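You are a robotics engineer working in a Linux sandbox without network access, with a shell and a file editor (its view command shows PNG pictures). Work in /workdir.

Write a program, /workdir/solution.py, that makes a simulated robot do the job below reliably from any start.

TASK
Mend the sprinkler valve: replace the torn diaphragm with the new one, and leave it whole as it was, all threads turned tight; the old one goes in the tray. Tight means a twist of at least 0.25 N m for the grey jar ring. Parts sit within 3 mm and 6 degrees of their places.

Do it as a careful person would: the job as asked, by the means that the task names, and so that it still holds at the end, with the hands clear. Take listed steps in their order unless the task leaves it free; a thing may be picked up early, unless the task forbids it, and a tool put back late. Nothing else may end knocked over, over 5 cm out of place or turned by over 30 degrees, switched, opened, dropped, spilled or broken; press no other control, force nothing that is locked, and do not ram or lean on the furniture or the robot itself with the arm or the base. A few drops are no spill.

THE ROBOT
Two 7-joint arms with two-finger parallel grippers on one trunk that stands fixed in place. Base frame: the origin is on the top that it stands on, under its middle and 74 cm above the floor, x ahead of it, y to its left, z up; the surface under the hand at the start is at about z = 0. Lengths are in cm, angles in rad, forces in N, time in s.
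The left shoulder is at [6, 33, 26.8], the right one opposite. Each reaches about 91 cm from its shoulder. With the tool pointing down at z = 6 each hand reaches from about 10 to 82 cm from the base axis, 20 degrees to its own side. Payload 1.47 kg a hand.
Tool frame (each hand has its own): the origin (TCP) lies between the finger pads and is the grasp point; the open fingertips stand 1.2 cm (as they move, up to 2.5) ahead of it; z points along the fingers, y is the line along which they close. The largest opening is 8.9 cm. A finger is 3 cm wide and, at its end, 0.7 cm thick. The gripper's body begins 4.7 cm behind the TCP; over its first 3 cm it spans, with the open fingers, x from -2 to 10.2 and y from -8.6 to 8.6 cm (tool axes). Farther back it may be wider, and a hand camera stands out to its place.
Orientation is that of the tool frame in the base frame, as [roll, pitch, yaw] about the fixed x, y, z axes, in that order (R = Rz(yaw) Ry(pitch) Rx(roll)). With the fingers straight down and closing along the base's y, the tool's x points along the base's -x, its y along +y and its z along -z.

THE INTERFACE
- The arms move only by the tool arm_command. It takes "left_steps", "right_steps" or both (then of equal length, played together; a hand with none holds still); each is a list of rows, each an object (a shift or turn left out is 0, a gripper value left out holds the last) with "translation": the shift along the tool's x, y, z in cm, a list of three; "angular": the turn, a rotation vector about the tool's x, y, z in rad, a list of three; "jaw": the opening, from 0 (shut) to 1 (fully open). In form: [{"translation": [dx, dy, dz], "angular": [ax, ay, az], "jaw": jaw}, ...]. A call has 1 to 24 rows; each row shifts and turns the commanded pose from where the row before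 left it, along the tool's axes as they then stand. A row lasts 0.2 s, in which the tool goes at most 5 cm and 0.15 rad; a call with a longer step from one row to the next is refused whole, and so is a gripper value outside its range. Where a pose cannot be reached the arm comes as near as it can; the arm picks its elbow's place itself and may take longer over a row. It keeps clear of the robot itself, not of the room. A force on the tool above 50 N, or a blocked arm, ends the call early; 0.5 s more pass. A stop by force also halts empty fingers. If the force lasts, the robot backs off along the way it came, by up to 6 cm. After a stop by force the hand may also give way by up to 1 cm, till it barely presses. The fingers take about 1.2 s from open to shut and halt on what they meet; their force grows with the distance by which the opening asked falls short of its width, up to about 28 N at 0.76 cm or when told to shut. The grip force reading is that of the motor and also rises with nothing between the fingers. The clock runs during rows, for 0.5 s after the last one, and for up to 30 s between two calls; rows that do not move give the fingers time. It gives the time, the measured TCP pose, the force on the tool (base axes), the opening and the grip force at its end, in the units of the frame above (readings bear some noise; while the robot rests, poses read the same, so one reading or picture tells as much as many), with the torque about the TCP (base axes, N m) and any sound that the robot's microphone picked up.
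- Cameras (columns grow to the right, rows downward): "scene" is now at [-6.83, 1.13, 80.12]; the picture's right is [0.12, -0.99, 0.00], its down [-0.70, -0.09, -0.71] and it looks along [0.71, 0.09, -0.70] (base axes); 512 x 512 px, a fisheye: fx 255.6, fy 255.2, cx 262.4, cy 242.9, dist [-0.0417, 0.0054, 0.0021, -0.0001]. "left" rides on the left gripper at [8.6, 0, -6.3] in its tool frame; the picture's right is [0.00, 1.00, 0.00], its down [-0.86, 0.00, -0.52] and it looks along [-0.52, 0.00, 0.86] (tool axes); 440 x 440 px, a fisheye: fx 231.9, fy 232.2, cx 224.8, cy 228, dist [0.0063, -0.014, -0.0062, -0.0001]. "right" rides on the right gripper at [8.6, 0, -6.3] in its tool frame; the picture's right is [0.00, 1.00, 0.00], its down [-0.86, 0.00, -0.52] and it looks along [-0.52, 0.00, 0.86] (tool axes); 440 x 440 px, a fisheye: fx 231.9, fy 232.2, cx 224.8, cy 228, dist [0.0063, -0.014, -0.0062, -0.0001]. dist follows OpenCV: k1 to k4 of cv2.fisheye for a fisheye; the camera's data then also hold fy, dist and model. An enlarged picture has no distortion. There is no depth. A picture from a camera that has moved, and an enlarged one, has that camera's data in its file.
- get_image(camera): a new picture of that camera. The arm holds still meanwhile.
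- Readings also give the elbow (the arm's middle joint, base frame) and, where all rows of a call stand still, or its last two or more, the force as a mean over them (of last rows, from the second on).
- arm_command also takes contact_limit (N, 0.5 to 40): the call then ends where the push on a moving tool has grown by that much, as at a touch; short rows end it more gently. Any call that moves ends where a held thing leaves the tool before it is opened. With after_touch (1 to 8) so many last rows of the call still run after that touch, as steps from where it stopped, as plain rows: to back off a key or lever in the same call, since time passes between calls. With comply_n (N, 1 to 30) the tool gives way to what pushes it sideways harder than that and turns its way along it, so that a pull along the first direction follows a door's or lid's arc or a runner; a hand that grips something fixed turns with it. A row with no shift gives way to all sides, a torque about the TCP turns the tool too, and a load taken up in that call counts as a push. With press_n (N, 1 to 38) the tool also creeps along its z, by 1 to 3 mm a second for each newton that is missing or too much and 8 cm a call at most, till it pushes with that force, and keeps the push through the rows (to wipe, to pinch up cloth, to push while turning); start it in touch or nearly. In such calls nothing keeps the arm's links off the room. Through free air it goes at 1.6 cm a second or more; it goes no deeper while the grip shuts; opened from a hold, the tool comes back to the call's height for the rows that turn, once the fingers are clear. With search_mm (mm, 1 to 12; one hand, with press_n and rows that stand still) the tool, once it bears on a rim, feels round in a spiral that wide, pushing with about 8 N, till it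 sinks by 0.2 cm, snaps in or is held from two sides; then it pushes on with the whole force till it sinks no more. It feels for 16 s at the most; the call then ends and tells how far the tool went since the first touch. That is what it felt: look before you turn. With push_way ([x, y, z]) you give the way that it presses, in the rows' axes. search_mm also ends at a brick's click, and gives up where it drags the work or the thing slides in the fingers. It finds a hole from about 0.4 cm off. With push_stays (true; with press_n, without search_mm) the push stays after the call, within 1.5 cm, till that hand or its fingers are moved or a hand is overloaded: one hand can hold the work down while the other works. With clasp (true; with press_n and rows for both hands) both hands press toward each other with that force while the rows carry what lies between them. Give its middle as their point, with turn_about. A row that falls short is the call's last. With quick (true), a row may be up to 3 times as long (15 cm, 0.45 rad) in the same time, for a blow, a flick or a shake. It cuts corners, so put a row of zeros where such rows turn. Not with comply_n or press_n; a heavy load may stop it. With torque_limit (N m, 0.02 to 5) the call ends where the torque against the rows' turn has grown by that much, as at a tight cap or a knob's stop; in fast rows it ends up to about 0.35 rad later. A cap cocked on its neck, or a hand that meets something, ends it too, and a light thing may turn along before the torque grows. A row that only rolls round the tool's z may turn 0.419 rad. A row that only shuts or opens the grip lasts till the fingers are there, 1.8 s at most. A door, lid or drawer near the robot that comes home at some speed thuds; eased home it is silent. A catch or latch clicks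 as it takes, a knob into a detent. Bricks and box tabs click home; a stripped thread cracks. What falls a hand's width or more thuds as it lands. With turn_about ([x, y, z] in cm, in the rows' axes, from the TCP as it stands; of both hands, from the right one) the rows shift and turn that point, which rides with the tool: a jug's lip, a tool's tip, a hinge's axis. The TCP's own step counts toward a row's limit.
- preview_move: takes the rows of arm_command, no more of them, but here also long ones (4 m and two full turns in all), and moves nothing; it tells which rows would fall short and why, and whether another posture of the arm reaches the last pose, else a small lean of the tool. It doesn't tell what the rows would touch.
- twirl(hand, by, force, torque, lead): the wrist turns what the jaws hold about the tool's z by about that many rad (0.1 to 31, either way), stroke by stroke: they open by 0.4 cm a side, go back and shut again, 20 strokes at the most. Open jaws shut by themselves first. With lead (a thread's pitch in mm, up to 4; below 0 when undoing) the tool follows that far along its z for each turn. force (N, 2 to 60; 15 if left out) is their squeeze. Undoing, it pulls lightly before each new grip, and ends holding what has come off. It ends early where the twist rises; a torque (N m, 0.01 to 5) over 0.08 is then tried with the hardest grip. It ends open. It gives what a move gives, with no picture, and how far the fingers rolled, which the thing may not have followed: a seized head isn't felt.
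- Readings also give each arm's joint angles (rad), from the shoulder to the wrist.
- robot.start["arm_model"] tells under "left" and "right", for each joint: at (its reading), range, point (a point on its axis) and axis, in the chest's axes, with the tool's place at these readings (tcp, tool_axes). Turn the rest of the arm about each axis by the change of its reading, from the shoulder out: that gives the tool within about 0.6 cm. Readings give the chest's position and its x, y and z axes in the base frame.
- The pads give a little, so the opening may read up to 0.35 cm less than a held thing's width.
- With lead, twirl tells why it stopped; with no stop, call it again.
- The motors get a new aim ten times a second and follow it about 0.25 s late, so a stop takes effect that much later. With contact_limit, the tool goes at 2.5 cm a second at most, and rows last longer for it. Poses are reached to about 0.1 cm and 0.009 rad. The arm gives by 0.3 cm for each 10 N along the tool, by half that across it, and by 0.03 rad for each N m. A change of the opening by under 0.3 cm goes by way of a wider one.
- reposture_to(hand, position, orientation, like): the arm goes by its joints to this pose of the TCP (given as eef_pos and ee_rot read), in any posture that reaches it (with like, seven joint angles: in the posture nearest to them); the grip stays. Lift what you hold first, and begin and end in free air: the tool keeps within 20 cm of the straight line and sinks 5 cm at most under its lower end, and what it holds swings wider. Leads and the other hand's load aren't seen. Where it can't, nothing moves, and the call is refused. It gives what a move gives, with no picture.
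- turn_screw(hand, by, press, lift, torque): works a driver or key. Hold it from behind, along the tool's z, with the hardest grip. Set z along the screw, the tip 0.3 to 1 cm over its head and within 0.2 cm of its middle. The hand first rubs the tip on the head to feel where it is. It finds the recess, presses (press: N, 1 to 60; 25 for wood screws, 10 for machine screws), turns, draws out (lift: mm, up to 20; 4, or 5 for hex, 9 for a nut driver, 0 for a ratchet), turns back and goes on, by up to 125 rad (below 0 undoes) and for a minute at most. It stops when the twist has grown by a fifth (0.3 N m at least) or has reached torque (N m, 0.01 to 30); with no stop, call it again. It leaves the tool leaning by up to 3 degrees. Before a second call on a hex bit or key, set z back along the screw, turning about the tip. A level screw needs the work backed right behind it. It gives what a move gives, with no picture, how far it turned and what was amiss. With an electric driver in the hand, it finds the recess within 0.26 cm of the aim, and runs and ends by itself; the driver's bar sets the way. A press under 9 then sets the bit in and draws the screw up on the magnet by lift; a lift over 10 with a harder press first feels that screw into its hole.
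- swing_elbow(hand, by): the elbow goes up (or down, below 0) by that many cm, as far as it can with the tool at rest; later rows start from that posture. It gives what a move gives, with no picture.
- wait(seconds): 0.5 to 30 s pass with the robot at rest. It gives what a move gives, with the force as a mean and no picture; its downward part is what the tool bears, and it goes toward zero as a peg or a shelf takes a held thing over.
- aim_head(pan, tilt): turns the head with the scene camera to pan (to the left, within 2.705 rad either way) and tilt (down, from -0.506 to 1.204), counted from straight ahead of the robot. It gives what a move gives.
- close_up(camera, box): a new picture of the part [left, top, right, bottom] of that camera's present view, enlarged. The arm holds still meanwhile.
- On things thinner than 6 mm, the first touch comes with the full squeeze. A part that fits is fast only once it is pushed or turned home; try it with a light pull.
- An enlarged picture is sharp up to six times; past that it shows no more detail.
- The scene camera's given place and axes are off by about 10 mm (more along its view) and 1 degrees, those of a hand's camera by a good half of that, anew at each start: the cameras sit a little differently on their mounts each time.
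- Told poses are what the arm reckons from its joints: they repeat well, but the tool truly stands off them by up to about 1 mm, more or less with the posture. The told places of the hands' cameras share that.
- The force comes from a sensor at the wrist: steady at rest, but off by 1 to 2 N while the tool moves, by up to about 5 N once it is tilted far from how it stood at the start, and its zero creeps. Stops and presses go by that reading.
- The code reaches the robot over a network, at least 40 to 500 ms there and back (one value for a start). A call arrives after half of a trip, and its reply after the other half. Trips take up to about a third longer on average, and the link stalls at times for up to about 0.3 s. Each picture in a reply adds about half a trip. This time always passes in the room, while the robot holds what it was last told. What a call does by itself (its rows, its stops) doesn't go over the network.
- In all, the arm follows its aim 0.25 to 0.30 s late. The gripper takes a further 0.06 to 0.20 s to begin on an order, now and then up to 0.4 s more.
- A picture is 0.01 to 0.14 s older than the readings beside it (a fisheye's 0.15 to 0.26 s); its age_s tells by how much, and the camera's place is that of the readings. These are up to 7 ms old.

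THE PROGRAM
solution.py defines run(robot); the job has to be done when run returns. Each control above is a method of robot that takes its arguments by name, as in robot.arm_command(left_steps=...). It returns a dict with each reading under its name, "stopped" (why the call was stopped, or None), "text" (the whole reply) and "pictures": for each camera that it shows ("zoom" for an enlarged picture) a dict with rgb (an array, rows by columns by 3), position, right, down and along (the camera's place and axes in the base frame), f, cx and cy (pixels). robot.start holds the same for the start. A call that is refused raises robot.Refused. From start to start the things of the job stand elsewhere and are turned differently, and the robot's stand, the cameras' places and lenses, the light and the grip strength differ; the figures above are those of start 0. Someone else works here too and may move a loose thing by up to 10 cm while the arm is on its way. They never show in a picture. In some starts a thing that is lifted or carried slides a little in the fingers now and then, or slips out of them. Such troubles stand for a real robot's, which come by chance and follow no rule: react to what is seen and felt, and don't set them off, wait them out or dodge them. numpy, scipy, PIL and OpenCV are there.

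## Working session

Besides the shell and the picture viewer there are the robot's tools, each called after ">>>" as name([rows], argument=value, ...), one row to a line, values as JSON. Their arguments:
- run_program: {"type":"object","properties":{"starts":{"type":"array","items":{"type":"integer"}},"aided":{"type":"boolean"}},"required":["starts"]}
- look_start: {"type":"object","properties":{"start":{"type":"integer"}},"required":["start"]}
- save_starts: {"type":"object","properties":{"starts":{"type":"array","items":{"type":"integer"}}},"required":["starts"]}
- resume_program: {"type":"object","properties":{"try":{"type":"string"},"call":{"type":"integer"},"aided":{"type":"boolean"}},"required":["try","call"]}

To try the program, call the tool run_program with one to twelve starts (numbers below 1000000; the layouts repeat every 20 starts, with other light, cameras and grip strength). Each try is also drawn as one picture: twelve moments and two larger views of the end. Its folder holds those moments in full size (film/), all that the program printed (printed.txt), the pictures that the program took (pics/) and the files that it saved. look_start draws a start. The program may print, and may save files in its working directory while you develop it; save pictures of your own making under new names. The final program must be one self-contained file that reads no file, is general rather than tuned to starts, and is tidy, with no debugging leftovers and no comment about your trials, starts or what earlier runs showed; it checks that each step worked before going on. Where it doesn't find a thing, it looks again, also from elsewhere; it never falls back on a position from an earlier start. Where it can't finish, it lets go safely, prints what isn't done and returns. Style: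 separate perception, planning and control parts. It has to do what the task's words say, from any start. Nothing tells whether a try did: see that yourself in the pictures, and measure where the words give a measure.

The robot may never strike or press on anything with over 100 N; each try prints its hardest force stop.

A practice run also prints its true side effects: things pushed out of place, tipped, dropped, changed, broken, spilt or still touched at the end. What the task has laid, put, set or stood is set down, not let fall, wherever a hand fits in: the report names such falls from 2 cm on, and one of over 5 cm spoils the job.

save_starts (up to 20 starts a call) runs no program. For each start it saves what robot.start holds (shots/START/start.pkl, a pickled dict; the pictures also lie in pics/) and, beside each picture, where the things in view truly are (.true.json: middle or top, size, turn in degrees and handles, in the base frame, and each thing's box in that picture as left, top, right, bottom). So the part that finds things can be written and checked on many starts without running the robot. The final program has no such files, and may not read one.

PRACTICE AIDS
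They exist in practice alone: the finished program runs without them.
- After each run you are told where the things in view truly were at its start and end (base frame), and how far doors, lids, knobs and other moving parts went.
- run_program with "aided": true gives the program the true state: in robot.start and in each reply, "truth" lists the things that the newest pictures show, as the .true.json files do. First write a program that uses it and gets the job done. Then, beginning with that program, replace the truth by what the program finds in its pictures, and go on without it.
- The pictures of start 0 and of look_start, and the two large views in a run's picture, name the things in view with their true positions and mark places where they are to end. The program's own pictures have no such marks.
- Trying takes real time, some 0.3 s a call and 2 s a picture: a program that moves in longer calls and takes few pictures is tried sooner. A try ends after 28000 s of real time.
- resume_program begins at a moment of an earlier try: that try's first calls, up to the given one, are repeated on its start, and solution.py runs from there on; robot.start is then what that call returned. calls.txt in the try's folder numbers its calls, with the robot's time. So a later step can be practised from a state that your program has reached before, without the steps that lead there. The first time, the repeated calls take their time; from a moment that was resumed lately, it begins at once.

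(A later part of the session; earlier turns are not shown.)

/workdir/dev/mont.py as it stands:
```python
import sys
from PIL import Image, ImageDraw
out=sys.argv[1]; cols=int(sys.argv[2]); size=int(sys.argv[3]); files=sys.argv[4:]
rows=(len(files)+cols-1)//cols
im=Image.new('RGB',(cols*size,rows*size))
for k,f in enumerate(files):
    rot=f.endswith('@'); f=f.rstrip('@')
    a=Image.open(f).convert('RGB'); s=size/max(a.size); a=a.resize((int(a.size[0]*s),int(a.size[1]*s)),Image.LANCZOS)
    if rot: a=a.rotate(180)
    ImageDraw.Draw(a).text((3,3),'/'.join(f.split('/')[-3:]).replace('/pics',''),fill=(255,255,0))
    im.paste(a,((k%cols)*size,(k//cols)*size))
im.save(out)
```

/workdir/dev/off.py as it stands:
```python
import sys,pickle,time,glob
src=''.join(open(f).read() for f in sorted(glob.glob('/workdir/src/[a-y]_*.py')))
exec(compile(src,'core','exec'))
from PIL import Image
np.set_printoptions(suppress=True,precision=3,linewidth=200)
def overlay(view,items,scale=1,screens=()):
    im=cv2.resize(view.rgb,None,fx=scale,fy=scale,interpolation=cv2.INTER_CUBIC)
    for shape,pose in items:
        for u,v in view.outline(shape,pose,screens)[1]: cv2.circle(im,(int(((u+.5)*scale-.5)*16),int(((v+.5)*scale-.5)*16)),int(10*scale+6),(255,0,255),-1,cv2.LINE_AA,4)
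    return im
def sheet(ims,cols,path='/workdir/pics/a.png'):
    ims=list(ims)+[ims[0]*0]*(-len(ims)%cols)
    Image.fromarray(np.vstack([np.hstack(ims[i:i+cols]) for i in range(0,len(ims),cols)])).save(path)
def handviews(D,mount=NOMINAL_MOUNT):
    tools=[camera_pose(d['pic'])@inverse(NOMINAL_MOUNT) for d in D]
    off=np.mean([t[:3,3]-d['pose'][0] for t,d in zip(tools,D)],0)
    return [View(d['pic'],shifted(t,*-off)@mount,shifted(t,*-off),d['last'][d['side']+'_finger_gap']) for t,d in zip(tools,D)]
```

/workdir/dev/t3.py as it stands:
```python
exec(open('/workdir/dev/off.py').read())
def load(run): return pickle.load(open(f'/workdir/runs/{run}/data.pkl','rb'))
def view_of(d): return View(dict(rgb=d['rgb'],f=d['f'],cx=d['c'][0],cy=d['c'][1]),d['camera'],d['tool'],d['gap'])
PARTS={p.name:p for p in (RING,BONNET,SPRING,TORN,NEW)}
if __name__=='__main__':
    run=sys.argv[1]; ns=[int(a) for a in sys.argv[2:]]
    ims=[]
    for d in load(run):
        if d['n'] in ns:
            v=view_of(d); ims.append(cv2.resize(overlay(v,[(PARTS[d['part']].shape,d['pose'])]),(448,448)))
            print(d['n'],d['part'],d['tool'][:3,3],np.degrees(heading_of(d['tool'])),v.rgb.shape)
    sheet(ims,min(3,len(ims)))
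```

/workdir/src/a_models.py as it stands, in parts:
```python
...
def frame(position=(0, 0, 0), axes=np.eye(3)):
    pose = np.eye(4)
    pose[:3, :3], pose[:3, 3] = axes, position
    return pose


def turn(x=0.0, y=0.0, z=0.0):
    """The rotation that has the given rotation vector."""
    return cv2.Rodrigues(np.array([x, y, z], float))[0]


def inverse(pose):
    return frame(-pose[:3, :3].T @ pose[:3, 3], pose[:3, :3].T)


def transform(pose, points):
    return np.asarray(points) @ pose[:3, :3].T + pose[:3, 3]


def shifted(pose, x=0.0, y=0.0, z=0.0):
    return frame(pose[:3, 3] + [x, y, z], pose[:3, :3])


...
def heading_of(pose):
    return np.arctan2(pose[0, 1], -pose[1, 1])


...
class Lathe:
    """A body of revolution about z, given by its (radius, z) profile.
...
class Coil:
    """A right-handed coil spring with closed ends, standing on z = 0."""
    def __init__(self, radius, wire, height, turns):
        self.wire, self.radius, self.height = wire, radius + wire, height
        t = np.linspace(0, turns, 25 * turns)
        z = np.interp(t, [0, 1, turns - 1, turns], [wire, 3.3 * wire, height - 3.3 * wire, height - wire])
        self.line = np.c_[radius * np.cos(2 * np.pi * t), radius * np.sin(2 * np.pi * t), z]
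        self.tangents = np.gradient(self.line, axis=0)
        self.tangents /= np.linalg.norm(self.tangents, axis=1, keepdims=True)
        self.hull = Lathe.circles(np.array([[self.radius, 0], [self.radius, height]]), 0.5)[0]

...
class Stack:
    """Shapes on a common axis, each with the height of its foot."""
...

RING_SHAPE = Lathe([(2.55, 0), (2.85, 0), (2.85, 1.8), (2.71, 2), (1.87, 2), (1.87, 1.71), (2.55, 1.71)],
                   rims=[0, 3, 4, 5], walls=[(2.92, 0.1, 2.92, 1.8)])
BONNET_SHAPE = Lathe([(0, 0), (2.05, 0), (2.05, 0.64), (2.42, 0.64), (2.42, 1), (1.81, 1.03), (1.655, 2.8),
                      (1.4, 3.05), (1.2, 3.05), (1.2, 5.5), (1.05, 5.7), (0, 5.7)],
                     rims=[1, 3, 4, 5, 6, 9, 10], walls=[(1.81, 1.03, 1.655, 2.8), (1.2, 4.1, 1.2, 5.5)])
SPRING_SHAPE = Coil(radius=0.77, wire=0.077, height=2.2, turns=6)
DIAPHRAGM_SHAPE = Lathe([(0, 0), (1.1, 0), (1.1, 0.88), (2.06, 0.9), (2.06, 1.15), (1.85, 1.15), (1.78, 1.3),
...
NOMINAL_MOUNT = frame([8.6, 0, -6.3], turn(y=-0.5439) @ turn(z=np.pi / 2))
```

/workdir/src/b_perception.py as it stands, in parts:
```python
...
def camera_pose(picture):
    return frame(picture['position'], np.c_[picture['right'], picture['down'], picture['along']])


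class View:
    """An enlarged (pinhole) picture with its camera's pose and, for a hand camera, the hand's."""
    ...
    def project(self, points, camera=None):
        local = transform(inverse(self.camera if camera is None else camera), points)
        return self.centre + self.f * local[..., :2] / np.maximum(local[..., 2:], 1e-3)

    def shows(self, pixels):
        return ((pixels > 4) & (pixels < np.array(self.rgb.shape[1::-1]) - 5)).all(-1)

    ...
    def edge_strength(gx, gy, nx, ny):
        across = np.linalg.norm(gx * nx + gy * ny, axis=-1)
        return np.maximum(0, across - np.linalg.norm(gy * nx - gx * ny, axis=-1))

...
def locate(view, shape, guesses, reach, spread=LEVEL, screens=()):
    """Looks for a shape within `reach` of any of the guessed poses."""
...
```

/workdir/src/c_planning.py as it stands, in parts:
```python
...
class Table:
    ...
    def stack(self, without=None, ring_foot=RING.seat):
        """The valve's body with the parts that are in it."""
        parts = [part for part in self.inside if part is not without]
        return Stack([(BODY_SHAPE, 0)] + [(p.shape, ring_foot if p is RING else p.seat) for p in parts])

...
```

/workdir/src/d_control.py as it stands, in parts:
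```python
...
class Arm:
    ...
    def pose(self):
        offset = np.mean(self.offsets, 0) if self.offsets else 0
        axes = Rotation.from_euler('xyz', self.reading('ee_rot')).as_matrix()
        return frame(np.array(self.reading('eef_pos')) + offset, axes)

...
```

View /workdir/pics/a.png

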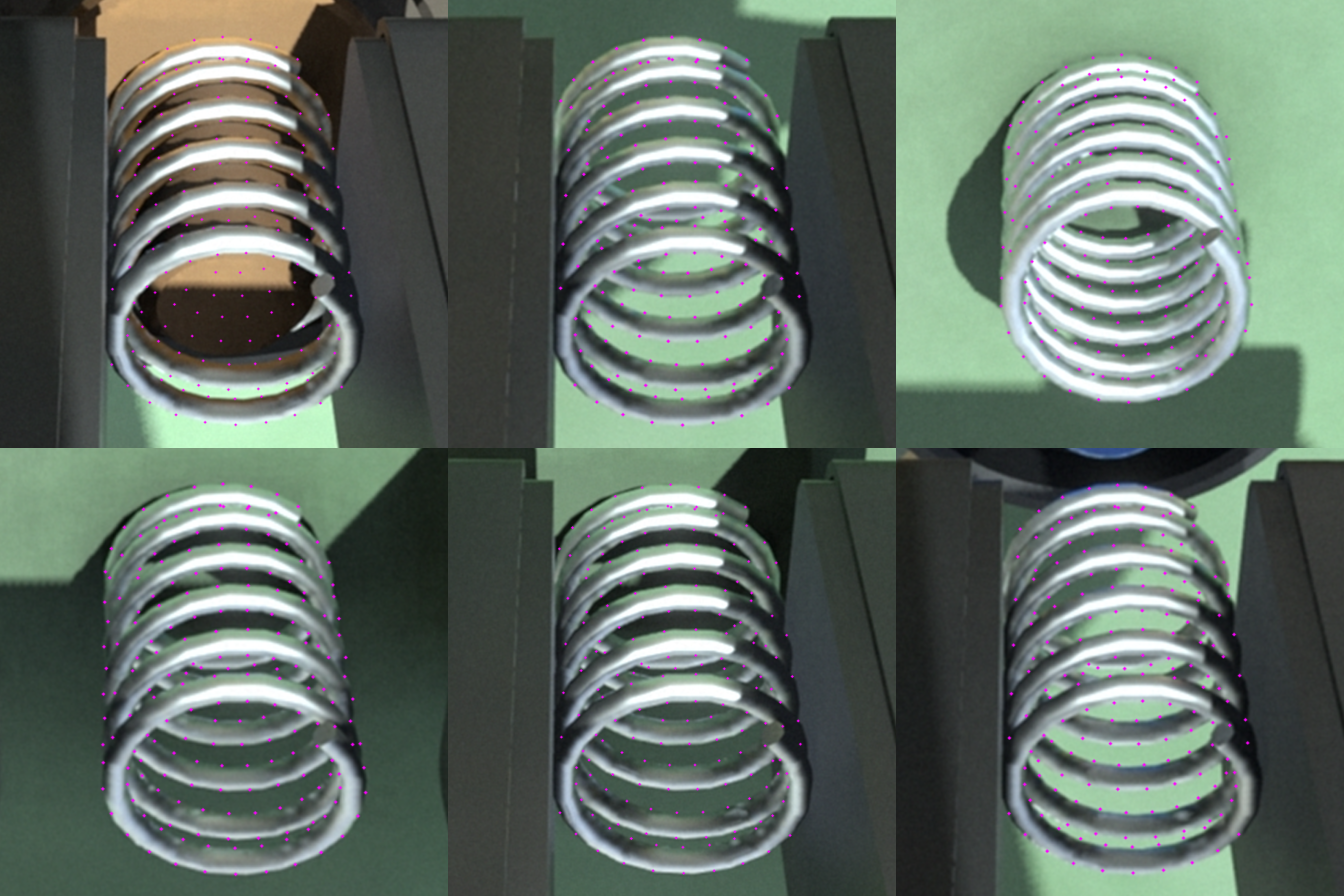

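```bash
cd /workdir && python - <<'E'
import re
s=open('src/a_models.py').read()
s=s.replace("""        z = np.interp(t, [0, 1, turns - 1, turns], [wire, 3.3 * wire, height - 3.3 * wire, height - wire])""","""        end, closed = 1.12 * wire, 3.75 * wire
        z = np.interp(t, [0, 1, turns - 1, turns], [end, closed, height - closed, height - end])""")
s=s.replace("Coil(radius=0.77, wire=0.077, height=2.2, turns=6)","Coil(radius=0.758, wire=0.08, height=2.2, turns=6)")
open('src/a_models.py','w').write(s)
E
cat > dev/t4.py <<'E'
exec(open('/workdir/dev/t3.py').read().split("if __name__")[0])
import json
D={d['n']:d for d in load('021_start2')}
d=D[180]; v=view_of(d); mount=inverse(d['tool'])@d['camera']
j=json.load(open('runs/021_start2/pics/219_zoom.json'))
cam=camera_pose(j)@inverse(NOMINAL_MOUNT)@mount
def ray(cam,f,c,u,v):
    r=cam[:3,:3]@np.array([(u*440/448-c[0])/f,(v*440/448-c[1])/f,1]); return cam[:3,3],r/np.linalg.norm(r)
def tri(r1,r2):
    A=sum(np.eye(3)-np.outer(d,d) for p,d in (r1,r2)); B=sum((np.eye(3)-np.outer(d,d))@p for p,d in (r1,r2))
    return np.linalg.solve(A,B).round(1)
print(d['camera'][:3,3])
print(tri(ray(d['camera'],d['f'],d['c'],135,333),ray(cam,j['f'],(j['cx'],j['cy']),236,274)))
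for z in (11,12,13,14):
  for u,vv in ((236,274),(275,213),(314,284),(447,420),(447,325)):
    p,r=ray(cam,j['f'],(j['cx'],j['cy']),u,vv); print(z,(p+r*(z-p[2])/r[2]).round(1),end=' ')
  print()
for r in ('021_start11','021_start1'):
  for d in load(r):
    if 'new' in d['part']: print(r,d['n'],d['tool'][:3,3],np.degrees(heading_of(d['tool'])).round())
E
python dev/t4.py; python dev/t3.py 021_start11 $(python - <<'E'
import pickle
print(*[d['n'] for d in pickle.load(open('/workdir/runs/021_start11/data.pkl','rb')) if 'new' in d['part']][:3])
E
)
```

```text
[ 4.95  -1.072 15.737]
[ 7.3  2.2 10.6]
11 [ 7.7  2.  11. ] 11 [ 8.  -2.5 11. ] 11 [ 1.8  0.4 11. ] 11 [-23.3   7.1  11. ] 11 [-11.2  -0.9  11. ] 
12 [ 8.4  1.8 12. ] 12 [ 8.7 -2.5 12. ] 12 [ 2.8  0.3 12. ] 12 [-20.9   6.6  12. ] 12 [-9.5 -1.  12. ] 
13 [ 9.1  1.6 13. ] 13 [ 9.4 -2.4 13. ] 13 [ 3.8  0.2 13. ] 13 [-18.5   6.2  13. ] 13 [-7.8 -1.  13. ] 
14 [ 9.7  1.4 14. ] 14 [10.  -2.3 14. ] 14 [ 4.8  0.1 14. ] 14 [-16.2   5.7  14. ] 14 [-6.1 -1.  14. ] 
021_start11 173 [10.617  1.556 10.436] -82.0
021_start11 177 [10.105  1.397  4.448] -82.0
021_start11 180 [10.105  1.397  4.449] -82.0
021_start11 185 [22.607  6.024 15.287] -59.0
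021_start11 189 [22.598  6.006 13.041] -59.0
021_start11 205 [22.57   6.06  15.575] -59.0
021_start1 173 [11.74  -5.012 10.281] -82.0
021_start1 177 [11.957 -4.973  4.33 ] -82.0
021_start1 180 [11.957 -4.973  4.33 ] -82.0
021_start1 185 [32.393 11.217 15.066] -40.0
021_start1 189 [32.347 11.274 12.859] -40.0
021_start1 205 [32.345 11.19  15.459] -40.0
173 new diaphragm [10.617  1.556 10.436] -81.79534656474138 (440, 440, 3)
177 new diaphragm [10.105  1.397  4.448] -81.79534656474138 (440, 440, 3)
180 new diaphragm [10.105  1.397  4.449] -81.79534656474138 (440, 440, 3)
```

```bash
cd /workdir && python - <<'E'
import json,glob
for k in range(20):
    T={}
    for f in glob.glob(f'shots/{k}/pics/*.true.json'):
        for t in json.load(open(f))['things']: T[t['name']]=t
    g=lambda n:(T[n]['centre'][:2] if n in T else None)
    print(k,'valve',g('grey jar ring'),'new',g('new diaphragm'),'tray',g('tray'),T.get('tray',{}).get('yaw'),'leaflet',g('valve leaflet'),T.get('valve leaflet',{}).get('yaw'))
E
cat runs/021_start8/log.txt | tail -8 | cut -c1-330
```

```text
0 valve [27.5, 11.0] new [17.5, 2.5] tray [33.0, -12.5] -90.0 leaflet [53.7, 2.7] -91.0
1 valve [32.5, 11.0] new [12.1, -5.1] tray [34.1, -15.8] 171.0 leaflet [51.7, 12.8] -93.0
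2 valve [27.5, 16.0] new [8.5, 6.4] tray [17.5, -6.9] 148.0 leaflet [46.4, 21.7] -80.0
3 valve [27.5, 16.0] new [18.6, 4.8] tray [33.0, -7.5] -90.0 leaflet [54.7, 20.3] -85.0
4 valve [27.5, 11.0] new [34.6, 6.6] tray [13.6, -7.9] 86.0 leaflet [52.4, 19.3] -81.0
5 valve [32.5, 21.0] new [39.7, 10.6] tray [19.6, -2.8] 130.0 leaflet [55.8, 17.5] -96.0
6 valve [32.5, 16.0] new [32.7, -3.4] tray [21.8, -9.5] 99.0 leaflet [59.0, 14.1] -85.0
7 valve [32.5, 21.0] new [24.7, 15.7] tray [35.9, -2.9] 161.0 leaflet [57.3, 25.7] -95.0
8 valve [22.5, 16.0] new [14.8, 2.9] tray None None leaflet [41.6, 25.3] -76.0
9 valve [32.5, 6.0] new [38.8, -7.5] tray [21.3, -16.3] 78.0 leaflet [59.1, 0.0] -94.0
10 valve [27.5, 11.0] new [9.2, -12.5] tray [33.0, -12.5] -90.0 leaflet [48.6, 17.5] -80.0
11 valve [22.5, 6.0] new [10.0, 1.4] tray [17.6, -17.8] 20.0 leaflet [49.9, -2.3] -90.0
12 valve [32.5, 16.0] new [23.7, -4.3] tray [36.7, -4.0] -144.0 leaflet [58.7, 2.1] -91.0
13 valve [32.5, 6.0] new [24.1, -4.0] tray [38.0, -17.5] -90.0 leaflet [59.0, -2.0] -81.0
14 valve [27.5, 11.0] new [20.6, 5.8] tray [33.0, -12.5] -90.0 leaflet [48.8, 18.0] -95.0
15 valve [27.5, 11.0] new [12.7, -0.7] tray [27.3, -7.6] -164.0 leaflet [46.4, 17.6] -87.0
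16 valve [22.5, 6.0] new [6.9, -12.4] tray [27.5, -15.4] -117.0 leaflet [50.3, 0.2] -95.0
17 valve [32.5, 6.0] new [21.4, -8.7] tray [38.0, -17.5] -90.0 leaflet [52.3, 11.6] -90.0
18 valve [27.5, 11.0] new [11.2, -2.3] tray [25.0, -15.1] 91.0 leaflet [47.2, 16.8] -86.0
19 valve [27.5, 16.0] new [11.7, 3.1] tray [33.0, -7.5] -90.0 leaflet [54.7, 15.0] -98.0
  #141 sight spring OK 0.58 [19.96 -2.2   0.  ] d [-0.03 -0.16  0.  ] lean [-0. -0.] free [-0.03 -0.17  0.29] [-0.49 -2.35] TRUE [20.1, -2.1] foot 0.0 tilt 0
#141 t206.6 take_from_valve torn diaphragm
  #149 sight torn diaphragm OK 0.7 [22.43 16.03  7.1 ] d [0.01 0.11 0.  ] lean [-0. -0.] free [ 0.04 -0.07  0.07] [0.48 0.01] TRUE [22.6, 16.0] foot 7.1 tilt 0
#150 t218.6 find_tray
    [12.9 -9. ]
#155 t224.3 set_down [12.9 -9.   0.4]
  #158 t227.0 left {} [12.92, -8.97, 23.69] F [-0.5, 0.3, -0.2] gap 1.2  left hand out of reach, approached as far as the arm can: row 1 (row 1: the arm would meet the other arm; short by 1.9 cm and 0.0 rad)
  !! set_down Trouble the left arm fell short
```

```bash
cd /workdir && cat > dev/t6.py <<'E'
exec(open('/workdir/dev/t3.py').read().split("if __name__")[0])
ims=[]
for d in load('021_start5'):
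    if d['n'] in (116,130,288,311,101,108,324,350): ims.append(cv2.resize(d['rgb'],(336,336),interpolation=cv2.INTER_AREA))
sheet(ims,4)
E
python dev/t6.py
```

```text
(no output)
```

View /workdir/pics/a.png

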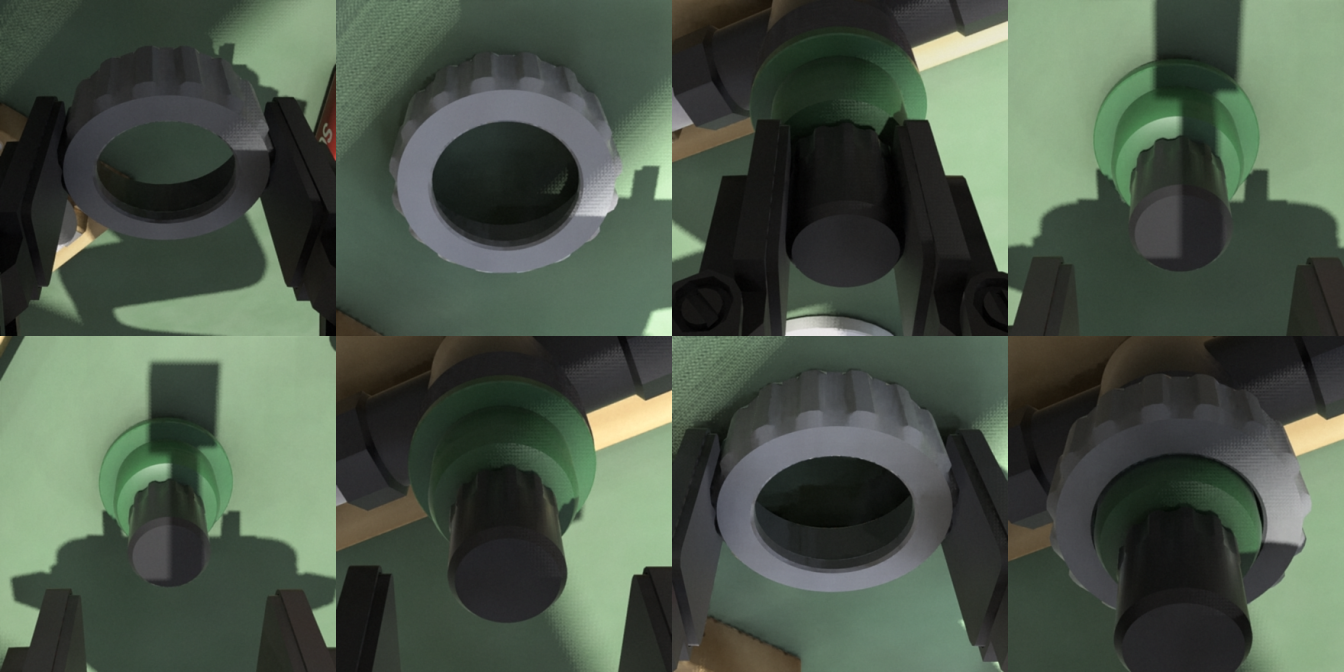

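```bash
cd /workdir && cat > dev/t7.py <<'E'
exec(open('/workdir/dev/t3.py').read().split("if __name__")[0])
from multiprocessing import Pool
def samples(runs,names=None):
    for run in runs:
        for d in load(run):
            if names and d['part'] not in names: continue
            t=[t for t in d['truth'] or [] if d['part'].split()[0] in t['name'] and d['part'].split()[-1] in t['name']]
            if not t or t[0]['tilt']>1: continue
            t=t[0]; V=d['valve'][:3,3]; tv=np.array([round((V[0]-22.5)/5)*5+22.5,round((V[1]-6)/5)*5+6,0])
            yield run,d,frame([*(np.array(t['centre'])+V-tv)[:2],t['foot_top_z'][0]],turn(z=np.radians(t['yaw'])))
RUNS=['020_start0']+[f'021_start{k}' for k in (1,2,4,5,8,11)]
def scr(d): return [(Stack([(BODY_SHAPE,0)]+[(PARTS[n].shape,PARTS[n].seat) for n in d['inside'] if n!=d['part']]),d['valve'])]
def job(a):
    run,d,T=a; v=view_of(d); part=PARTS[d['part']]; t0=time.process_time()
    g=frame(T[:3,3]+[0.1,-0.1,0])
    s=locate(v,part.shape,[g],1.0,LEVEL,scr(d)); f=locate(v,part.shape,[shifted(g,z=0.2)],1.0,FREE,scr(d))
    R=d['tool'][:3,:3].T
    return d['part'],d['held'],s.support,f.support,R@(s.pose-T)[:3,3],R@(f.pose-T)[:3,3],R@f.pose[:3,2]*57.3,time.process_time()-t0,run,d['n']
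if __name__=='__main__':
    with Pool(8) as p: out=p.map(job,list(samples(RUNS,sys.argv[1:])))
    for n in PARTS:
        for held in (False,True):
            o=[x for x in out if x[0]==n and x[1]==held and x[2]>0.35]
            if o: print(n,held,len(o),'sup',np.percentile([x[2] for x in o],[0,50]),np.percentile([x[3] for x in o],[0,50]),'level',np.mean([x[4][:2] for x in o],0),np.std([x[4][:2] for x in o],0),'free',np.mean([x[5] for x in o],0),np.std([x[5] for x in o],0),'lean',np.mean([x[6][:2] for x in o],0),'t',round(np.mean([x[7] for x in o]),2))
    if len(sys.argv)>1:
        for x in out: print(x[8],x[9],x[1],round(x[2],2),round(x[3],2),x[4],x[5],x[6][:2])
E
nproc; OMP_NUM_THREADS=1 python dev/t7.py;  OMP_NUM_THREADS=1 python dev/t7.py spring | cut -c1-150 | tail -44
```

```text
2
jar ring False 22 sup [0.541 0.644] [0.537 0.648] level [-0.021  0.014] [0.029 0.049] free [-0.033  0.012  0.005] [0.05  0.05  0.049] lean [ 1.013 -0.054] t 0.15
jar ring True 13 sup [0.394 0.53 ] [0.56  0.628] level [-0.058  0.025] [0.07  0.047] free [-0.025  0.018 -0.048] [0.033 0.041 0.062] lean [ 0.986 -0.066] t 0.16
bonnet False 28 sup [0.574 0.787] [0.787 0.858] level [-0.007  0.004] [0.025 0.034] free [ 0.031  0.002 -0.065] [0.029 0.035 0.02 ] lean [-0.058 -0.035] t 0.15
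bonnet True 13 sup [0.606 0.758] [0.76  0.857] level [-0.01  -0.004] [0.053 0.024] free [ 0.023 -0.007 -0.055] [0.037 0.031 0.036] lean [-0.082 -0.016] t 0.15
spring False 29 sup [0.619 0.72 ] [0.419 0.713] level [-0.027 -0.   ] [0.048 0.027] free [ 0.111 -0.011 -0.224] [0.297 0.041 0.528] lean [1.154 0.008] t 0.42
spring True 15 sup [0.577 0.736] [0.474 0.766] level [-0.059  0.008] [0.047 0.036] free [ 0.023  0.002 -0.067] [0.074 0.045 0.075] lean [0.206 0.091] t 0.42
torn diaphragm False 11 sup [0.518 0.696] [0.722 0.791] level [-0.044  0.021] [0.05  0.032] free [ 0.017  0.024 -0.087] [0.037 0.036 0.053] lean [ 0.408 -0.05 ] t 0.13
torn diaphragm True 6 sup [0.479 0.525] [0.514 0.61 ] level [-0.062 -0.001] [0.029 0.03 ] free [-0.053  0.013 -0.023] [0.051 0.035 0.076] lean [ 0.48  -0.181] t 0.14
new diaphragm False 22 sup [0.467 0.746] [0.68  0.781] level [-0.014  0.026] [0.058 0.035] free [ 0.023  0.018 -0.058] [0.039 0.038 0.048] lean [0.355 0.059] t 0.14
new diaphragm True 8 sup [0.458 0.556] [0.652 0.724] level [-0.091  0.011] [0.054 0.032] free [ 0.011 -0.011 -0.117] [0.034 0.035 0.026] lean [0.791 0.281] t 0.14
020_start0 134 False 0.66 0.52 [-0.03   0.009 -0.   ] [ 0.203 -0.049 -0.236] [0.86  0.335]
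020_start0 141 True 0.66 0.61 [-0.085  0.011 -0.001] [ 0.035  0.003 -0.107] [ 0.333 -0.305]
020_start0 148 False 0.66 0.6 [-0.091  0.014 -0.001] [-0.093  0.011  0.042] [ 0.837 -0.597]
020_start0 212 False 0.62 0.42 [-0.06  -0.035 -0.   ] [ 1.074 -0.152 -1.963] [5.145 0.985]
020_start0 216 False 0.72 0.8 [-0.106 -0.01  -0.001] [-0.03  -0.016 -0.059] [0.641 0.217]
020_start0 219 False 0.67 0.73 [-0.105  0.025 -0.001] [-0.022  0.019 -0.071] [0.597 0.036]
020_start0 224 True 0.58 0.6 [-0.145 -0.023 -0.001] [-0.032 -0.033 -0.093] [0.296 0.237]
020_start0 228 True 0.63 0.57 [-0.115 -0.008 -0.003] [ 0.236 -0.108 -0.295] [2.515 2.185]
020_start0 269 False 0.64 0.62 [-0.077 -0.009 -0.004] [-0.1   -0.01  -0.006] [ 3.436 -3.66 ]
021_start1 127 False 0.83 0.84 [-0.03   0.013  0.   ] [-0.013  0.017 -0.009] [-0.313 -0.138]
021_start1 134 True 0.82 0.81 [-0.016 -0.028  0.   ] [-0.047 -0.028  0.035] [-0.21  -0.175]
021_start1 141 False 0.66 0.61 [ 0.065 -0.001  0.001] [ 0.194 -0.025 -0.147] [2.282 1.125]
021_start1 211 False 0.72 0.6 [ 0.047 -0.009 -0.   ] [ 0.259 -0.049 -0.353] [1.941 1.662]
021_start1 215 False 0.79 0.76 [ 0.021 -0.016 -0.   ] [ 0.028 -0.015 -0.   ] [-0.355 -0.157]
021_start1 218 False 0.77 0.8 [-0.008  0.019 -0.   ] [ 0.001  0.02  -0.006] [-0.436 -0.203]
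021_start1 223 True 0.81 0.77 [ 0.016  0.007 -0.   ] [ 0.056  0.016 -0.031] [-0.222 -0.324]
021_start1 227 True 0.79 0.83 [-0.112 -0.007 -0.   ] [-0.102  0.008  0.017] [-0.262 -0.095]
021_start1 253 False 0.72 0.72 [0.011 0.003 0.   ] [ 0.022 -0.    -0.007] [0.811 0.235]
021_start2 134 False 0.77 0.57 [-0.032 -0.025 -0.   ] [ 0.168 -0.072 -0.215] [1.037 1.076]
021_start2 141 True 0.78 0.8 [-0.014  0.1   -0.   ] [ 0.03   0.094 -0.044] [0.099 0.066]
021_start2 148 False 0.74 0.56 [ 0.01  -0.032  0.   ] [ 0.285 -0.058 -0.48 ] [2.946 0.921]
021_start4 127 False 0.68 0.76 [-0.005  0.047 -0.   ] [-0.027  0.037  0.029] [-0.105  0.199]
021_start4 134 True 0.64 0.47 [-0.058  0.022 -0.   ] [ 0.096  0.013 -0.138] [0.534 0.272]
021_start5 138 False 0.81 0.69 [ 0.026  0.035 -0.   ] [ 0.053  0.031 -0.041] [ 0.006 -0.109]
021_start5 145 True 0.74 0.77 [-0.005 -0.009  0.   ] [ 0.022 -0.008 -0.071] [ 0.106 -0.1  ]
021_start5 152 False 0.62 0.64 [ 0.007 -0.034  0.   ] [ 0.045 -0.031 -0.086] [ 1.262 -0.409]
021_start5 227 False 0.72 0.77 [ 0.021 -0.003  0.   ] [-0.051  0.002  0.153] [ 0.508 -0.283]
021_start5 231 False 0.69 0.8 [ 0.039 -0.035 -0.   ] [ 0.031 -0.032 -0.089] [ 0.266 -0.005]
021_start5 234 False 0.74 0.83 [ 0.006 -0.004 -0.   ] [ 0.04  -0.003 -0.076] [0.201 0.147]
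021_start5 239 True 0.76 0.69 [-0.019 -0.021 -0.   ] [ 0.01  -0.022 -0.02 ] [ 0.187 -0.006]
021_start5 243 True 0.75 0.79 [-0.046  0.052 -0.001] [ 0.007  0.044 -0.046] [ 0.156 -0.039]
021_start5 282 False 0.7 0.73 [-0.065  0.033 -0.002] [-0.111  0.037  0.009] [3.283 0.074]
021_start8 127 False 0.63 0.47 [-0.068 -0.015  0.   ] [-0.055  0.009 -0.157] [ 0.626 -0.665]
021_start8 134 True 0.75 0.74 [-0.048 -0.013  0.   ] [ 0.022  0.005 -0.039] [-0.395 -0.135]
021_start8 141 False 0.73 0.65 [ 0.004  0.064 -0.   ] [ 0.235  0.07  -0.339] [ 1.218 -0.097]
021_start11 127 False 0.69 0.72 [-0.052 -0.014  0.   ] [ 0.018 -0.013 -0.043] [-0.477 -0.181]
021_start11 134 True 0.63 0.71 [-0.127  0.001  0.   ] [-0.047  0.01  -0.027] [-0.113 -0.147]
021_start11 141 False 0.62 0.6 [-0.069 -0.017 -0.001] [-0.06  -0.024 -0.005] [1.321 0.31 ]
021_start11 211 False 0.76 0.46 [-0.08  -0.027  0.   ] [ 1.182 -0.025 -2.235] [ 4.942 -0.568]
021_start11 215 False 0.76 0.78 [-0.098 -0.021  0.   ] [-0.061 -0.025 -0.038] [0.056 0.066]
021_start11 218 False 0.72 0.79 [-0.012 -0.018 -0.   ] [ 0.028 -0.016 -0.034] [-0.157 -0.1  ]
021_start11 223 True 0.72 0.78 [-0.074 -0.028  0.   ] [ 0.019 -0.029 -0.095] [ 0.059 -0.011]
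021_start11 227 True 0.72 0.79 [-0.042  0.067 -0.001] [ 0.042  0.061 -0.054] [ 0.003 -0.052]
021_start11 244 False 0.72 0.71 [-0.045  0.053 -0.001] [-0.019  0.042 -0.033] [1.095 0.008]
```

```bash
cd /workdir && cat > dev/fitlathe.py <<'E'
exec(open('/workdir/dev/t7.py').read().split("def job")[0])
names=sys.argv[1].split(','); shape=PARTS[names[0]].shape
S=[(view_of(d),T,d) for _,d,T in samples(RUNS,names) if not d['held'] and (d['gap']>PARTS[names[0]].width+0.5 or 'ring' in names[0])]
poses=[]
for v,T,d in S: poses.append(locate(v,shape,[frame(T[:3,3])],0.3,[.5,.5,0.5,1e-5,1e-5,1],scr(d)))
S=[(v,p.pose,d) for (v,T,d),p in zip(S,poses) if p.support>0.5]; print(len(S))
# per-corner residual profile: for a grid of (r,z) near each corner, mean edge strength
import matplotlib; matplotlib.use('Agg'); import matplotlib.pyplot as plt
r0,r1,z0,z1=map(float,sys.argv[2:6])
R=np.arange(r0,r1,0.015); Z=np.arange(z0,z1,0.015); A=np.linspace(0,2*np.pi,90,endpoint=False)
acc=np.zeros((len(Z),len(R))); cnt=acc*0+1e-9
for v,pose,d in S:
    P=np.stack([R[None,:,None]*np.cos(A)+0*Z[:,None,None],R[None,:,None]*np.sin(A)+0*Z[:,None,None],Z[:,None,None]+0*R[None,:,None]+0*A],-1)
    Tn=np.stack([-np.sin(A),np.cos(A),0*A],-1)
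    px=v.project(transform(pose,P)); al=v.project(transform(pose,P+0.01*Tn))-px; al/=np.linalg.norm(al,axis=-1,keepdims=True)
    pr=px.reshape(len(Z),-1,2).astype(np.float32)
    gx,gy=(cv2.remap(g,pr,None,cv2.INTER_LINEAR).reshape(*px.shape[:3],3) for g in v.gradients)
    s=View.edge_strength(gx,gy,-al[...,1:],al[...,:1]); s=s/(s+0.04)
    acc+=s.sum(2); cnt+=v.shows(px).sum(2)
plt.figure(figsize=(9,9)); plt.imshow(acc/cnt,origin='lower',extent=(R[0],R[-1],Z[0],Z[-1])); plt.plot(*shape.profile.T,'r.-',lw=0.5); plt.xlim(r0,r1); plt.ylim(z0,z1); plt.savefig('/workdir/pics/a.png',bbox_inches='tight')
m=acc/cnt; pk=(m==ndimage.maximum_filter(m,9))&(m>0.12)
for i,j in sorted(np.argwhere(pk),key=lambda t:-m[tuple(t)])[:14]: print(round(R[j],3),round(Z[i],3),round(m[i,j],2))
E
python dev/fitlathe.py 'jar ring' 1.5 3.2 -0.2 2.3
```

```text
22Traceback (most recent call last):
  File "/workdir/dev/fitlathe.py", line 8, in <module>
    import matplotlib; matplotlib.use('Agg'); import matplotlib.pyplot as plt
    ^^^^^^^^^^^^^^^^^
ModuleNotFoundError: No module named 'matplotlib'
```

View /workdir/pics/a.png

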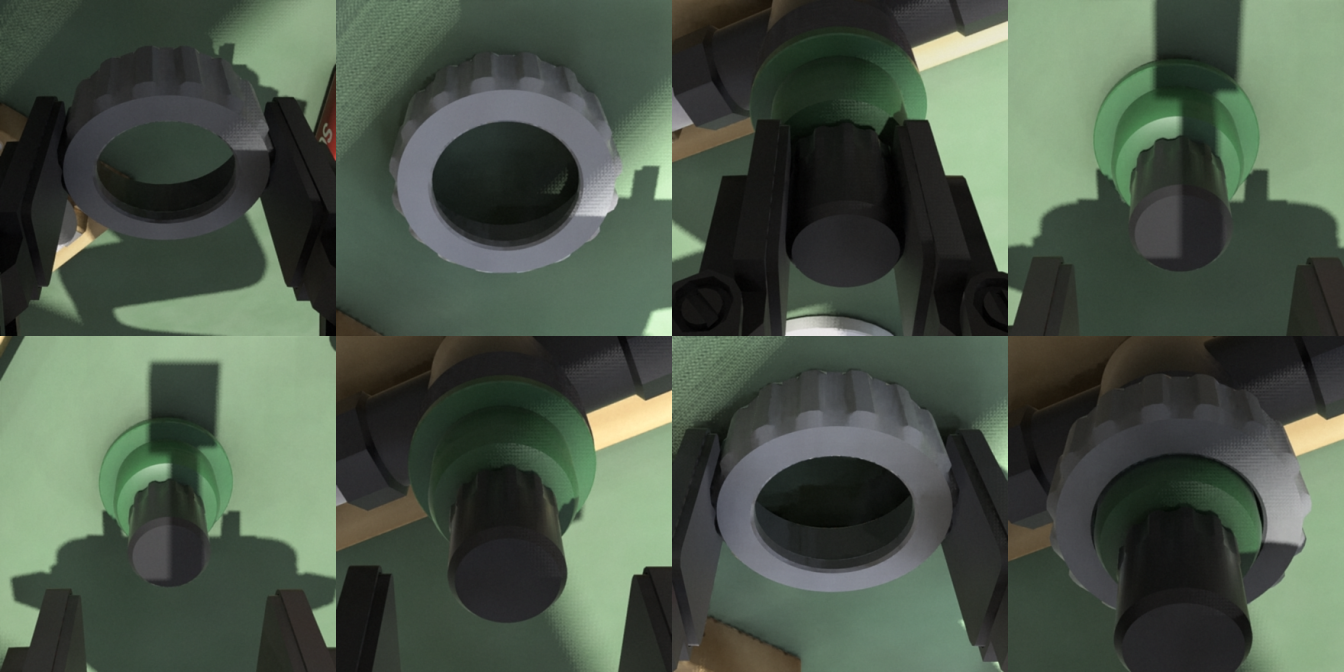

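```bash
cd /workdir && python - <<'E'
s=open('dev/fitlathe.py').read()
s=s.replace("import matplotlib; matplotlib.use('Agg'); import matplotlib.pyplot as plt\n","")
i=s.index("plt.figure"); j=s.index("\n",i)
s=s[:i]+"""im=cv2.applyColorMap(cv2.resize((acc/cnt/(acc/cnt).max()*255).astype(np.uint8),None,fx=4,fy=4),cv2.COLORMAP_VIRIDIS)
cv2.polylines(im,[(((shape.profile-[r0,z0])/0.015+0.5)*4).astype(np.int32)],True,(0,0,255),1); cv2.imwrite('/workdir/pics/a.png',im[::-1])"""+s[j:]
open('dev/fitlathe.py','w').write(s)
E
python dev/fitlathe.py 'jar ring' 1.5 3.2 -0.2 2.3
```

```text
22
1.875 1.945 0.74
1.815 1.78 0.62
2.715 2.02 0.59
2.94 1.765 0.45
2.97 0.22 0.32
2.76 -0.2 0.3
1.605 1.345 0.3
2.97 1.24 0.25
2.49 0.1 0.24
2.37 0.265 0.24
2.385 1.255 0.23
2.325 1.12 0.23
3.195 1.06 0.22
2.625 1.015 0.21
```

View /workdir/pics/a.png

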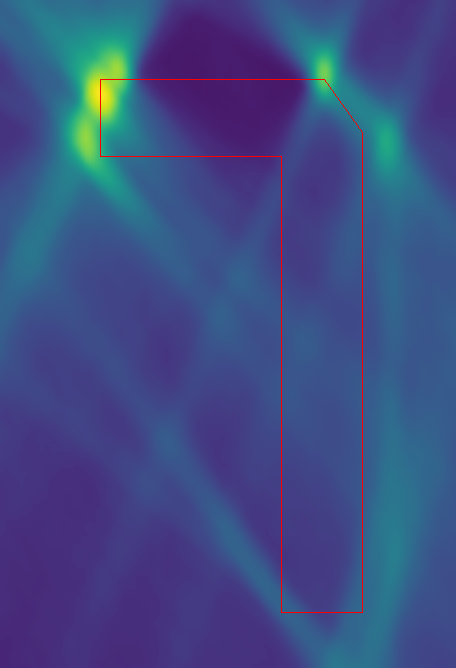

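```bash
cd /workdir && python - <<'E'
s=open('src/a_models.py').read()
i=s.index("RING_SHAPE ="); j=s.index("BONNET_SHAPE =")
s=s[:i]+"""RING_SHAPE = Lathe([(2.55, 0), (2.85, 0), (2.85, 1.85), (2.715, 2), (1.93, 2), (1.875, 1.93), (1.82, 1.76),
                    (2.55, 1.76)], rims=[0, 3, 4, 5, 6], walls=[(2.92, 0.1, 2.92, 1.8)])
"""+s[j:]
open('src/a_models.py','w').write(s)
E
python dev/fitlathe.py 'new diaphragm,torn diaphragm' 0.2 2.4 -0.2 3.5; cp pics/a.png pics/b.png;  python dev/fitlathe.py 'bonnet' 0.8 2.7 -0.2 6.0; python dev/mont.py pics/c.png 2 700 pics/b.png pics/a.png; OMP_NUM_THREADS=1 python dev/t7.py | head -2
```

```text
23
0.605 3.07 0.81
1.37 1.39 0.78
2.06 1.15 0.72
1.805 1.21 0.67
0.47 3.235 0.65
1.685 1.105 0.6
1.505 1.705 0.58
1.505 1.105 0.57
1.58 1.84 0.54
2.015 0.865 0.53
1.895 1.435 0.51
0.605 1.42 0.5
1.88 0.685 0.49
1.88 0.52 0.49
18
1.205 5.5 0.68
1.055 5.71 0.67
2.42 0.985 0.51
1.655 2.8 0.47
2.465 0.805 0.46
1.25 3.16 0.41
1.085 2.8 0.37
1.805 1.045 0.37
1.805 2.485 0.29
1.835 2.275 0.28
1.25 3.73 0.24
1.22 3.955 0.24
2.105 1.795 0.24
1.22 4.825 0.22
jar ring False 22 sup [0.646 0.755] [0.696 0.776] level [-0.045  0.016] [0.038 0.048] free [-0.024  0.013 -0.02 ] [0.046 0.05  0.025] lean [ 0.234 -0.156] t 0.15
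jar ring True 13 sup [0.43  0.606] [0.688 0.742] level [-0.092  0.033] [0.076 0.053] free [-0.017  0.017 -0.065] [0.039 0.041 0.061] lean [ 0.082 -0.012] t 0.15
```

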